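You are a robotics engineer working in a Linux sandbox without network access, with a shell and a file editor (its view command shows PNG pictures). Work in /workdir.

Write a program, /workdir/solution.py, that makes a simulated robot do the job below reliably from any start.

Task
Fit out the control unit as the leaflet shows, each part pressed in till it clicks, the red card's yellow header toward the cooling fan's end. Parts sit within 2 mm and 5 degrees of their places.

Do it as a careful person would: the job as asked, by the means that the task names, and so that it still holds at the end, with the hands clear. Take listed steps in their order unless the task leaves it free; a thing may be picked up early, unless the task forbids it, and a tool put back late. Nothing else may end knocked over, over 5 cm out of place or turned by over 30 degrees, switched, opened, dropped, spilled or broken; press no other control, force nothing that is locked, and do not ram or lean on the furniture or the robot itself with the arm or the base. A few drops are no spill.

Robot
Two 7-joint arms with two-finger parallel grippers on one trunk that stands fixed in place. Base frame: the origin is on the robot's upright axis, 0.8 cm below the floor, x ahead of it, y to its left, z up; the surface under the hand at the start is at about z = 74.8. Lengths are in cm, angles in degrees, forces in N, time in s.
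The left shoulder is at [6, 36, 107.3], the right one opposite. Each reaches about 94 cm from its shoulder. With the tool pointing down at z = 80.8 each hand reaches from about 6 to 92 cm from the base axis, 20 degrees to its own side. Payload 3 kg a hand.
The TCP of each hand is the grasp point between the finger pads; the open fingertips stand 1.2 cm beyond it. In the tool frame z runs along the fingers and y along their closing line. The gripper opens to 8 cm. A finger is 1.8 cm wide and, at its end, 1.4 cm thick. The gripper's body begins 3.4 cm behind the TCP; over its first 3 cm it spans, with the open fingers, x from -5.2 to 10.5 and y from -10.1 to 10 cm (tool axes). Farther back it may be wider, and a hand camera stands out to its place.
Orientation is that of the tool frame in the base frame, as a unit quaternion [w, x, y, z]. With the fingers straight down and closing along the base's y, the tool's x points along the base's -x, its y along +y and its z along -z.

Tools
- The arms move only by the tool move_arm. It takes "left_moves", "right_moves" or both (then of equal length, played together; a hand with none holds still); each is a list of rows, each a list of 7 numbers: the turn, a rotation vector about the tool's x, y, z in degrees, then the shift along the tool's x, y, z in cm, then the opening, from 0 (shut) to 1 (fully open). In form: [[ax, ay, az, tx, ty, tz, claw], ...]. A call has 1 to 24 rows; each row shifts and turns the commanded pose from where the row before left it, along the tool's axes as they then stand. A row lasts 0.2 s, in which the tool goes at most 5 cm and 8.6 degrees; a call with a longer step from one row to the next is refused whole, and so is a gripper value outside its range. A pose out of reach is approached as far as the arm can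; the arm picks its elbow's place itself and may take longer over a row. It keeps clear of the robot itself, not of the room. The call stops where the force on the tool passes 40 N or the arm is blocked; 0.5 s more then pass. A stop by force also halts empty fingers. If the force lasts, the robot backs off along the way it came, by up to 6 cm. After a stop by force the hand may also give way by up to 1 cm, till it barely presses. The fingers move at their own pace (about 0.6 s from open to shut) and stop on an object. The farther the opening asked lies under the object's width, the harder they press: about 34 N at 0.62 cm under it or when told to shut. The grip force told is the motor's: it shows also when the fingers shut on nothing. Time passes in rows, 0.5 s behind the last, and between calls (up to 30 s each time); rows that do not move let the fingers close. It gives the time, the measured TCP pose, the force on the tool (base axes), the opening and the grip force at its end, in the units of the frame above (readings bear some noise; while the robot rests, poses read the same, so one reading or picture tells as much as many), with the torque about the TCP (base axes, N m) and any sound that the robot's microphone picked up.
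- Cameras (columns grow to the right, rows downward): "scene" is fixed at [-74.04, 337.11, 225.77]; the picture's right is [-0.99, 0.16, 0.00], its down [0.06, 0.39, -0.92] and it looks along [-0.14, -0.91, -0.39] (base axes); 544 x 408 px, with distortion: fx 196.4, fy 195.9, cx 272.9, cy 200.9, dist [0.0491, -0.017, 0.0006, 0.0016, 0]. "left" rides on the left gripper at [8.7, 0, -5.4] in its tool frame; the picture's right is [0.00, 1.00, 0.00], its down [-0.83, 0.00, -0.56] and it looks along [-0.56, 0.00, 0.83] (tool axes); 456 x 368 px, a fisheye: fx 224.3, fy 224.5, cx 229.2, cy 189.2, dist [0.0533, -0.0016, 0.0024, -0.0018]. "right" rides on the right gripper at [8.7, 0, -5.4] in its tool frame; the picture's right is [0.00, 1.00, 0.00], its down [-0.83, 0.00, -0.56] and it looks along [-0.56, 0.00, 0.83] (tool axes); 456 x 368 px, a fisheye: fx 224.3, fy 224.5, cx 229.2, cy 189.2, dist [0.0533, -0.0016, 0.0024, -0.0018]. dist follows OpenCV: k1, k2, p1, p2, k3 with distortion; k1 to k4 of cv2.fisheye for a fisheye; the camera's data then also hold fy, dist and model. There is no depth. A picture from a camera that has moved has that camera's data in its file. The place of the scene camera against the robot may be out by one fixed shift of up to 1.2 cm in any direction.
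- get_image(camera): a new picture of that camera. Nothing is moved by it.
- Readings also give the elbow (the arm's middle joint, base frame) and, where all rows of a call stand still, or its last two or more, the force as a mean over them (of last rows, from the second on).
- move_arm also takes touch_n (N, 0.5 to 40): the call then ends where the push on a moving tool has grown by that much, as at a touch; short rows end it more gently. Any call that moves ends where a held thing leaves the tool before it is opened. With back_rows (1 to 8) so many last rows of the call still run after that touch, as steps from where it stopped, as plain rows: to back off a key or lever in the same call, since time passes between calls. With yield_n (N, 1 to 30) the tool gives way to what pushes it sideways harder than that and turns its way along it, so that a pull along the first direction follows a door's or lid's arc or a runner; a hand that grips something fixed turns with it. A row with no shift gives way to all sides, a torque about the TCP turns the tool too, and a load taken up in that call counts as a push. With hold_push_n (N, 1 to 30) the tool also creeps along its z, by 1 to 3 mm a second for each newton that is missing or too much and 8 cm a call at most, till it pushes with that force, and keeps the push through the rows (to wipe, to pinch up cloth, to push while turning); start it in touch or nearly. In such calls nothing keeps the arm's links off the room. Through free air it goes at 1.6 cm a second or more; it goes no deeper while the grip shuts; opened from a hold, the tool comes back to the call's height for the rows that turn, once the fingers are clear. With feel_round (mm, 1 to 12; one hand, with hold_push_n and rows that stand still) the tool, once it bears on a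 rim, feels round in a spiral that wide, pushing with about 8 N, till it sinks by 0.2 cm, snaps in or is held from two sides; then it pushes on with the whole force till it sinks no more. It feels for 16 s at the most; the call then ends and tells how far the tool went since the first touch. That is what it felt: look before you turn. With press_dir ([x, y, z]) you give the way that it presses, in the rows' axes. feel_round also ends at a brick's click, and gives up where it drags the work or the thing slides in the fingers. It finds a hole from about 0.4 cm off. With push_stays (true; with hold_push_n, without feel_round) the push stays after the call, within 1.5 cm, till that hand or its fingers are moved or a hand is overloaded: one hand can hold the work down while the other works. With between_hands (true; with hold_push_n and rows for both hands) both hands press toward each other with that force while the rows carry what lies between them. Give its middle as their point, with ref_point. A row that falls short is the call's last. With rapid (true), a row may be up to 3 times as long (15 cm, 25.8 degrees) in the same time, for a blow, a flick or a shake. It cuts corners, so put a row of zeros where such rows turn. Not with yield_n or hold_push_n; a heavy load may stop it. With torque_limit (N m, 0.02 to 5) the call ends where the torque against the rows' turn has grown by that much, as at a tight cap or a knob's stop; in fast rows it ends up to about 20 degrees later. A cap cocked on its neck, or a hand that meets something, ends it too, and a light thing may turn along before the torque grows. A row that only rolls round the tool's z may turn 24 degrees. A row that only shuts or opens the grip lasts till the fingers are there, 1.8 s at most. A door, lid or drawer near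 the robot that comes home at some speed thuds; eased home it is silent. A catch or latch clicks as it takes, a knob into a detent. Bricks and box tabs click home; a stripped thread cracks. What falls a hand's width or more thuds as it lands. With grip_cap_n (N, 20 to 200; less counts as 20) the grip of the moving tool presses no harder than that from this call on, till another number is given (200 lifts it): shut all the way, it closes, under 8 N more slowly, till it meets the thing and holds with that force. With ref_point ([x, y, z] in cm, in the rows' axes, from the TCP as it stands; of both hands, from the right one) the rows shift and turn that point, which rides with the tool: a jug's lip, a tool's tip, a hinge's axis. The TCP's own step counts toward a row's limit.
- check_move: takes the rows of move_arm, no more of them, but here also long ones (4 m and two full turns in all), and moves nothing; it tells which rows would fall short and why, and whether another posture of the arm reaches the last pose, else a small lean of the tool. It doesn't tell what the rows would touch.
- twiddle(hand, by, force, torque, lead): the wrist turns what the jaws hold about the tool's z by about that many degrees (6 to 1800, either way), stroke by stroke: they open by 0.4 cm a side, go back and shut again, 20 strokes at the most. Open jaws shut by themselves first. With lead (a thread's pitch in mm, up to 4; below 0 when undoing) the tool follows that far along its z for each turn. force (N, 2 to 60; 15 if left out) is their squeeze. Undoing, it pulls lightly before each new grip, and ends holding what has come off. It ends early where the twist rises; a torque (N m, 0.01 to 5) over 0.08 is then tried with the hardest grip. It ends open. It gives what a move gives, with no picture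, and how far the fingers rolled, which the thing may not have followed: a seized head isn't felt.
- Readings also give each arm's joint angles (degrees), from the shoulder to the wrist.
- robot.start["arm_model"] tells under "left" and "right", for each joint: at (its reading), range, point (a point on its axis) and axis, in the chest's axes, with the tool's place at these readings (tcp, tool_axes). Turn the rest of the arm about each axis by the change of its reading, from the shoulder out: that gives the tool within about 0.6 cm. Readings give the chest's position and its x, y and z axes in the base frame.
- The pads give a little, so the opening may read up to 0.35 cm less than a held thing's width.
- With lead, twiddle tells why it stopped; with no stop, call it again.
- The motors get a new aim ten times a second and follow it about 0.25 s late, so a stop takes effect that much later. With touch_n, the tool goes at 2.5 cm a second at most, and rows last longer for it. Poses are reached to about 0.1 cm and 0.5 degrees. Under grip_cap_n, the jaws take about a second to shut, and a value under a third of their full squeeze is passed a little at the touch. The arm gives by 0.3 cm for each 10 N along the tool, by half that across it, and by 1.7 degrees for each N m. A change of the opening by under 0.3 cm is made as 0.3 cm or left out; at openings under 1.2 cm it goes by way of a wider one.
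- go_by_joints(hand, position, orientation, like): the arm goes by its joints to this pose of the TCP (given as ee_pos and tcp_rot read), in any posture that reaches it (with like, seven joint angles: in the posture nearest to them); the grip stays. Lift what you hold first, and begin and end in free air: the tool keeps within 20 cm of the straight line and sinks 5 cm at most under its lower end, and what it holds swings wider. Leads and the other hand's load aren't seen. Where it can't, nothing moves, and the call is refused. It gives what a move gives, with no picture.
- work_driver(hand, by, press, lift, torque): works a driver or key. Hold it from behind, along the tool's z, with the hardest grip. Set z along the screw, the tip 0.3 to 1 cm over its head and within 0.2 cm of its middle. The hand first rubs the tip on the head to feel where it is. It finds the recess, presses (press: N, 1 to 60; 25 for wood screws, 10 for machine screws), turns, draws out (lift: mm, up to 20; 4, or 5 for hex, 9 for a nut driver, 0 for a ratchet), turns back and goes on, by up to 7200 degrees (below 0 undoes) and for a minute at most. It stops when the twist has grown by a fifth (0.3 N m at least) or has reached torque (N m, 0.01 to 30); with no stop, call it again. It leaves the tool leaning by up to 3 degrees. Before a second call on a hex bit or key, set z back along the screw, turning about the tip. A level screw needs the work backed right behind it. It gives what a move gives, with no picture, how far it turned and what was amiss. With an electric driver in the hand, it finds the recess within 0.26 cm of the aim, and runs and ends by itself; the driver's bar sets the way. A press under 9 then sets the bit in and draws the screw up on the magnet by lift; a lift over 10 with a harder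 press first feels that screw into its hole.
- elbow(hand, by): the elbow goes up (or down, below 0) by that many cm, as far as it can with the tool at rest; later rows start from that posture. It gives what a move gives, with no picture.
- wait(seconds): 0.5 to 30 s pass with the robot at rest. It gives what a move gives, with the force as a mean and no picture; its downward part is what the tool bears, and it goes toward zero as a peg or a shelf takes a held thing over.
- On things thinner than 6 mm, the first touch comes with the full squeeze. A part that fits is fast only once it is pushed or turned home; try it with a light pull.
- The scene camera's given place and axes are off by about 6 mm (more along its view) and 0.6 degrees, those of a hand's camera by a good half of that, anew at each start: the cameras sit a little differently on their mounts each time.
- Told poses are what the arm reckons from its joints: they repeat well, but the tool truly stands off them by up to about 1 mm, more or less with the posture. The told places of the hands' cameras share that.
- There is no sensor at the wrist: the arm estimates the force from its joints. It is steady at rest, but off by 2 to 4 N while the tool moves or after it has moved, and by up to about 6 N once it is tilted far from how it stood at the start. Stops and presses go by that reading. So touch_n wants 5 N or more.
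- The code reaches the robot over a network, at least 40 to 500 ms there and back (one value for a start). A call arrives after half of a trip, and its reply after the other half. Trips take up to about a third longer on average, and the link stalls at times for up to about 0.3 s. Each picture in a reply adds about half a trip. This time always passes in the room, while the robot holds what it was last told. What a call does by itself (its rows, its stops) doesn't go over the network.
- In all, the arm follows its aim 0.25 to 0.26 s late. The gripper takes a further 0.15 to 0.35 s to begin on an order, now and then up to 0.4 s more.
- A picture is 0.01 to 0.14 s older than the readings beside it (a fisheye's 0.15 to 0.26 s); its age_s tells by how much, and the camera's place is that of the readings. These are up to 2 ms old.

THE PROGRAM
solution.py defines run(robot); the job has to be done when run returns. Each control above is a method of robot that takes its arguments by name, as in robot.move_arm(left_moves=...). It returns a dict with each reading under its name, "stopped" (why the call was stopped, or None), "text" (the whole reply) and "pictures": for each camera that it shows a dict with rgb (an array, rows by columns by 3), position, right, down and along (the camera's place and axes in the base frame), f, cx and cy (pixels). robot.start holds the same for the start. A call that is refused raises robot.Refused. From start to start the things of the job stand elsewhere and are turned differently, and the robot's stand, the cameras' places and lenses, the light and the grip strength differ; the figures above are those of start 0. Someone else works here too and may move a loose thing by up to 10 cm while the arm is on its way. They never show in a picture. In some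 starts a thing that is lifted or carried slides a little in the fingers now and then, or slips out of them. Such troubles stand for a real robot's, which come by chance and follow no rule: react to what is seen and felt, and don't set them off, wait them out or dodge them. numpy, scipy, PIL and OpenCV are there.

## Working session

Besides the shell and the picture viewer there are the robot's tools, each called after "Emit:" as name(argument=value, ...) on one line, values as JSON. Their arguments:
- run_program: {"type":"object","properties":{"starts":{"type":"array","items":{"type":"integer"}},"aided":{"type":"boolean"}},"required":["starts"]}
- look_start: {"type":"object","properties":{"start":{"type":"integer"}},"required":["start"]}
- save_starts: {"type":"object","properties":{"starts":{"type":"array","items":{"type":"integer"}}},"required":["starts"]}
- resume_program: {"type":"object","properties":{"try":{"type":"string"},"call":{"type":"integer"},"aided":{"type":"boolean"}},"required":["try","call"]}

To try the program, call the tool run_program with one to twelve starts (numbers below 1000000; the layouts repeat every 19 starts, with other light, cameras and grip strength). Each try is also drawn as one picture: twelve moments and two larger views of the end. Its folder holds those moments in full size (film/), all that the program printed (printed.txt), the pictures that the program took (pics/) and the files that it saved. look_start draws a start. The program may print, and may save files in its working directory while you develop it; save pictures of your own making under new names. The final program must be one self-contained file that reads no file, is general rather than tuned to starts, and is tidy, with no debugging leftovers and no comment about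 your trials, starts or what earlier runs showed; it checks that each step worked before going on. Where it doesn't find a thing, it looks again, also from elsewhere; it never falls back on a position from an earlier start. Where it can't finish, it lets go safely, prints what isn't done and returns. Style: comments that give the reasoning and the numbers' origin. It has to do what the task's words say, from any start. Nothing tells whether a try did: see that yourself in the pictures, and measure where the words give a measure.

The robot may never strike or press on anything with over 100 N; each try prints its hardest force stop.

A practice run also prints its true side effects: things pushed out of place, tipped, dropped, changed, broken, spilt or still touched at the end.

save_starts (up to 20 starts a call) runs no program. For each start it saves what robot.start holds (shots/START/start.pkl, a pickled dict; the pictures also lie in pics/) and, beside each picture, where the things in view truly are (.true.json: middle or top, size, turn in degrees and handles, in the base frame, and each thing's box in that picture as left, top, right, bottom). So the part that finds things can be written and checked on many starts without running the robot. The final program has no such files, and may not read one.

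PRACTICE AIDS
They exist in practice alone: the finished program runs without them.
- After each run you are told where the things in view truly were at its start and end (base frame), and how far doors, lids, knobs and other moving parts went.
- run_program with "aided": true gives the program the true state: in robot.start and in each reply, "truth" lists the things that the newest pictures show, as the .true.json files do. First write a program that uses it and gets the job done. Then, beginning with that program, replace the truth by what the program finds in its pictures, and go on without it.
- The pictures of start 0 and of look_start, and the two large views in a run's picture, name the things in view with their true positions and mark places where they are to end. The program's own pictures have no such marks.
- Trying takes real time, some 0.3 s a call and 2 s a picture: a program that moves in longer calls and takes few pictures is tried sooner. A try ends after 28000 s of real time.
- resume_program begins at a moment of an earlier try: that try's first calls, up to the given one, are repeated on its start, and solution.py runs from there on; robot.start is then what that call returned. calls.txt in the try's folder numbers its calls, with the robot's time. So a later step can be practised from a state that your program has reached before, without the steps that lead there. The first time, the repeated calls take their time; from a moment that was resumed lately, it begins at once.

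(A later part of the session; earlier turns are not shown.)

View /tmp/end059.png

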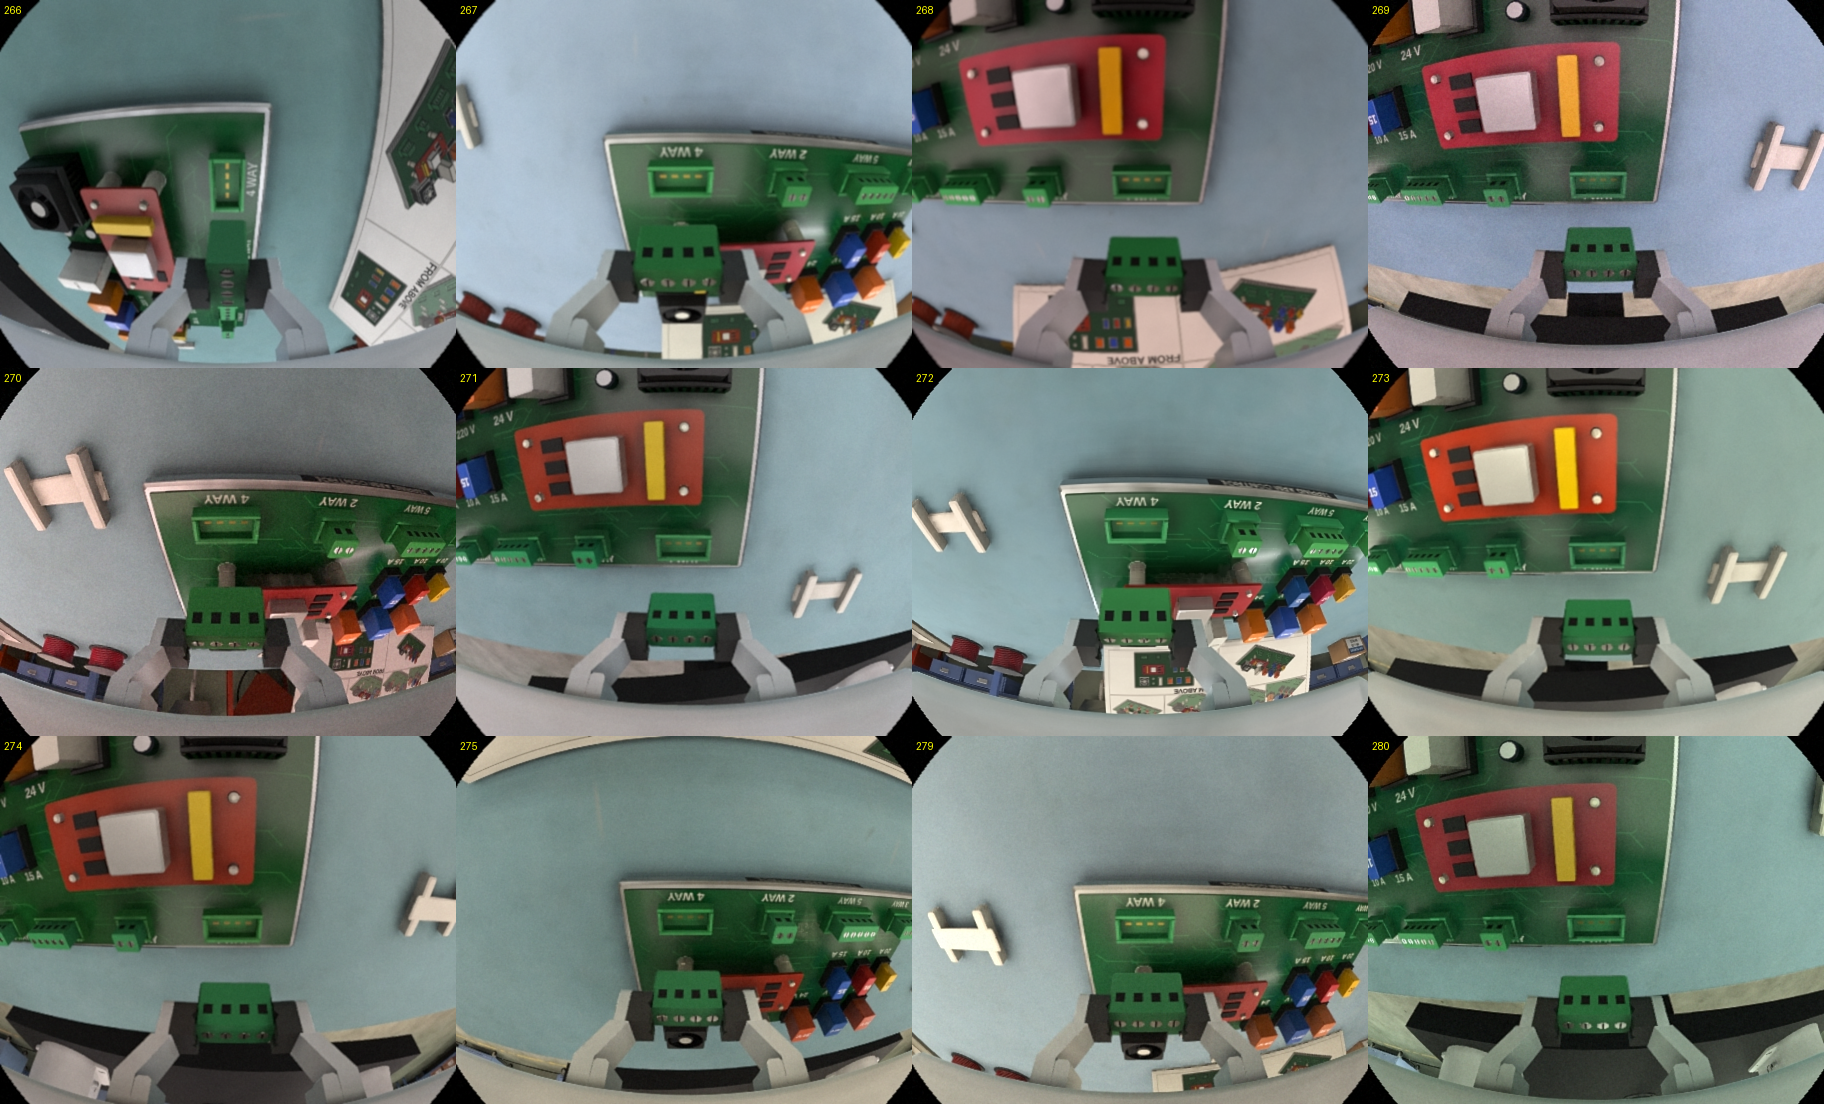

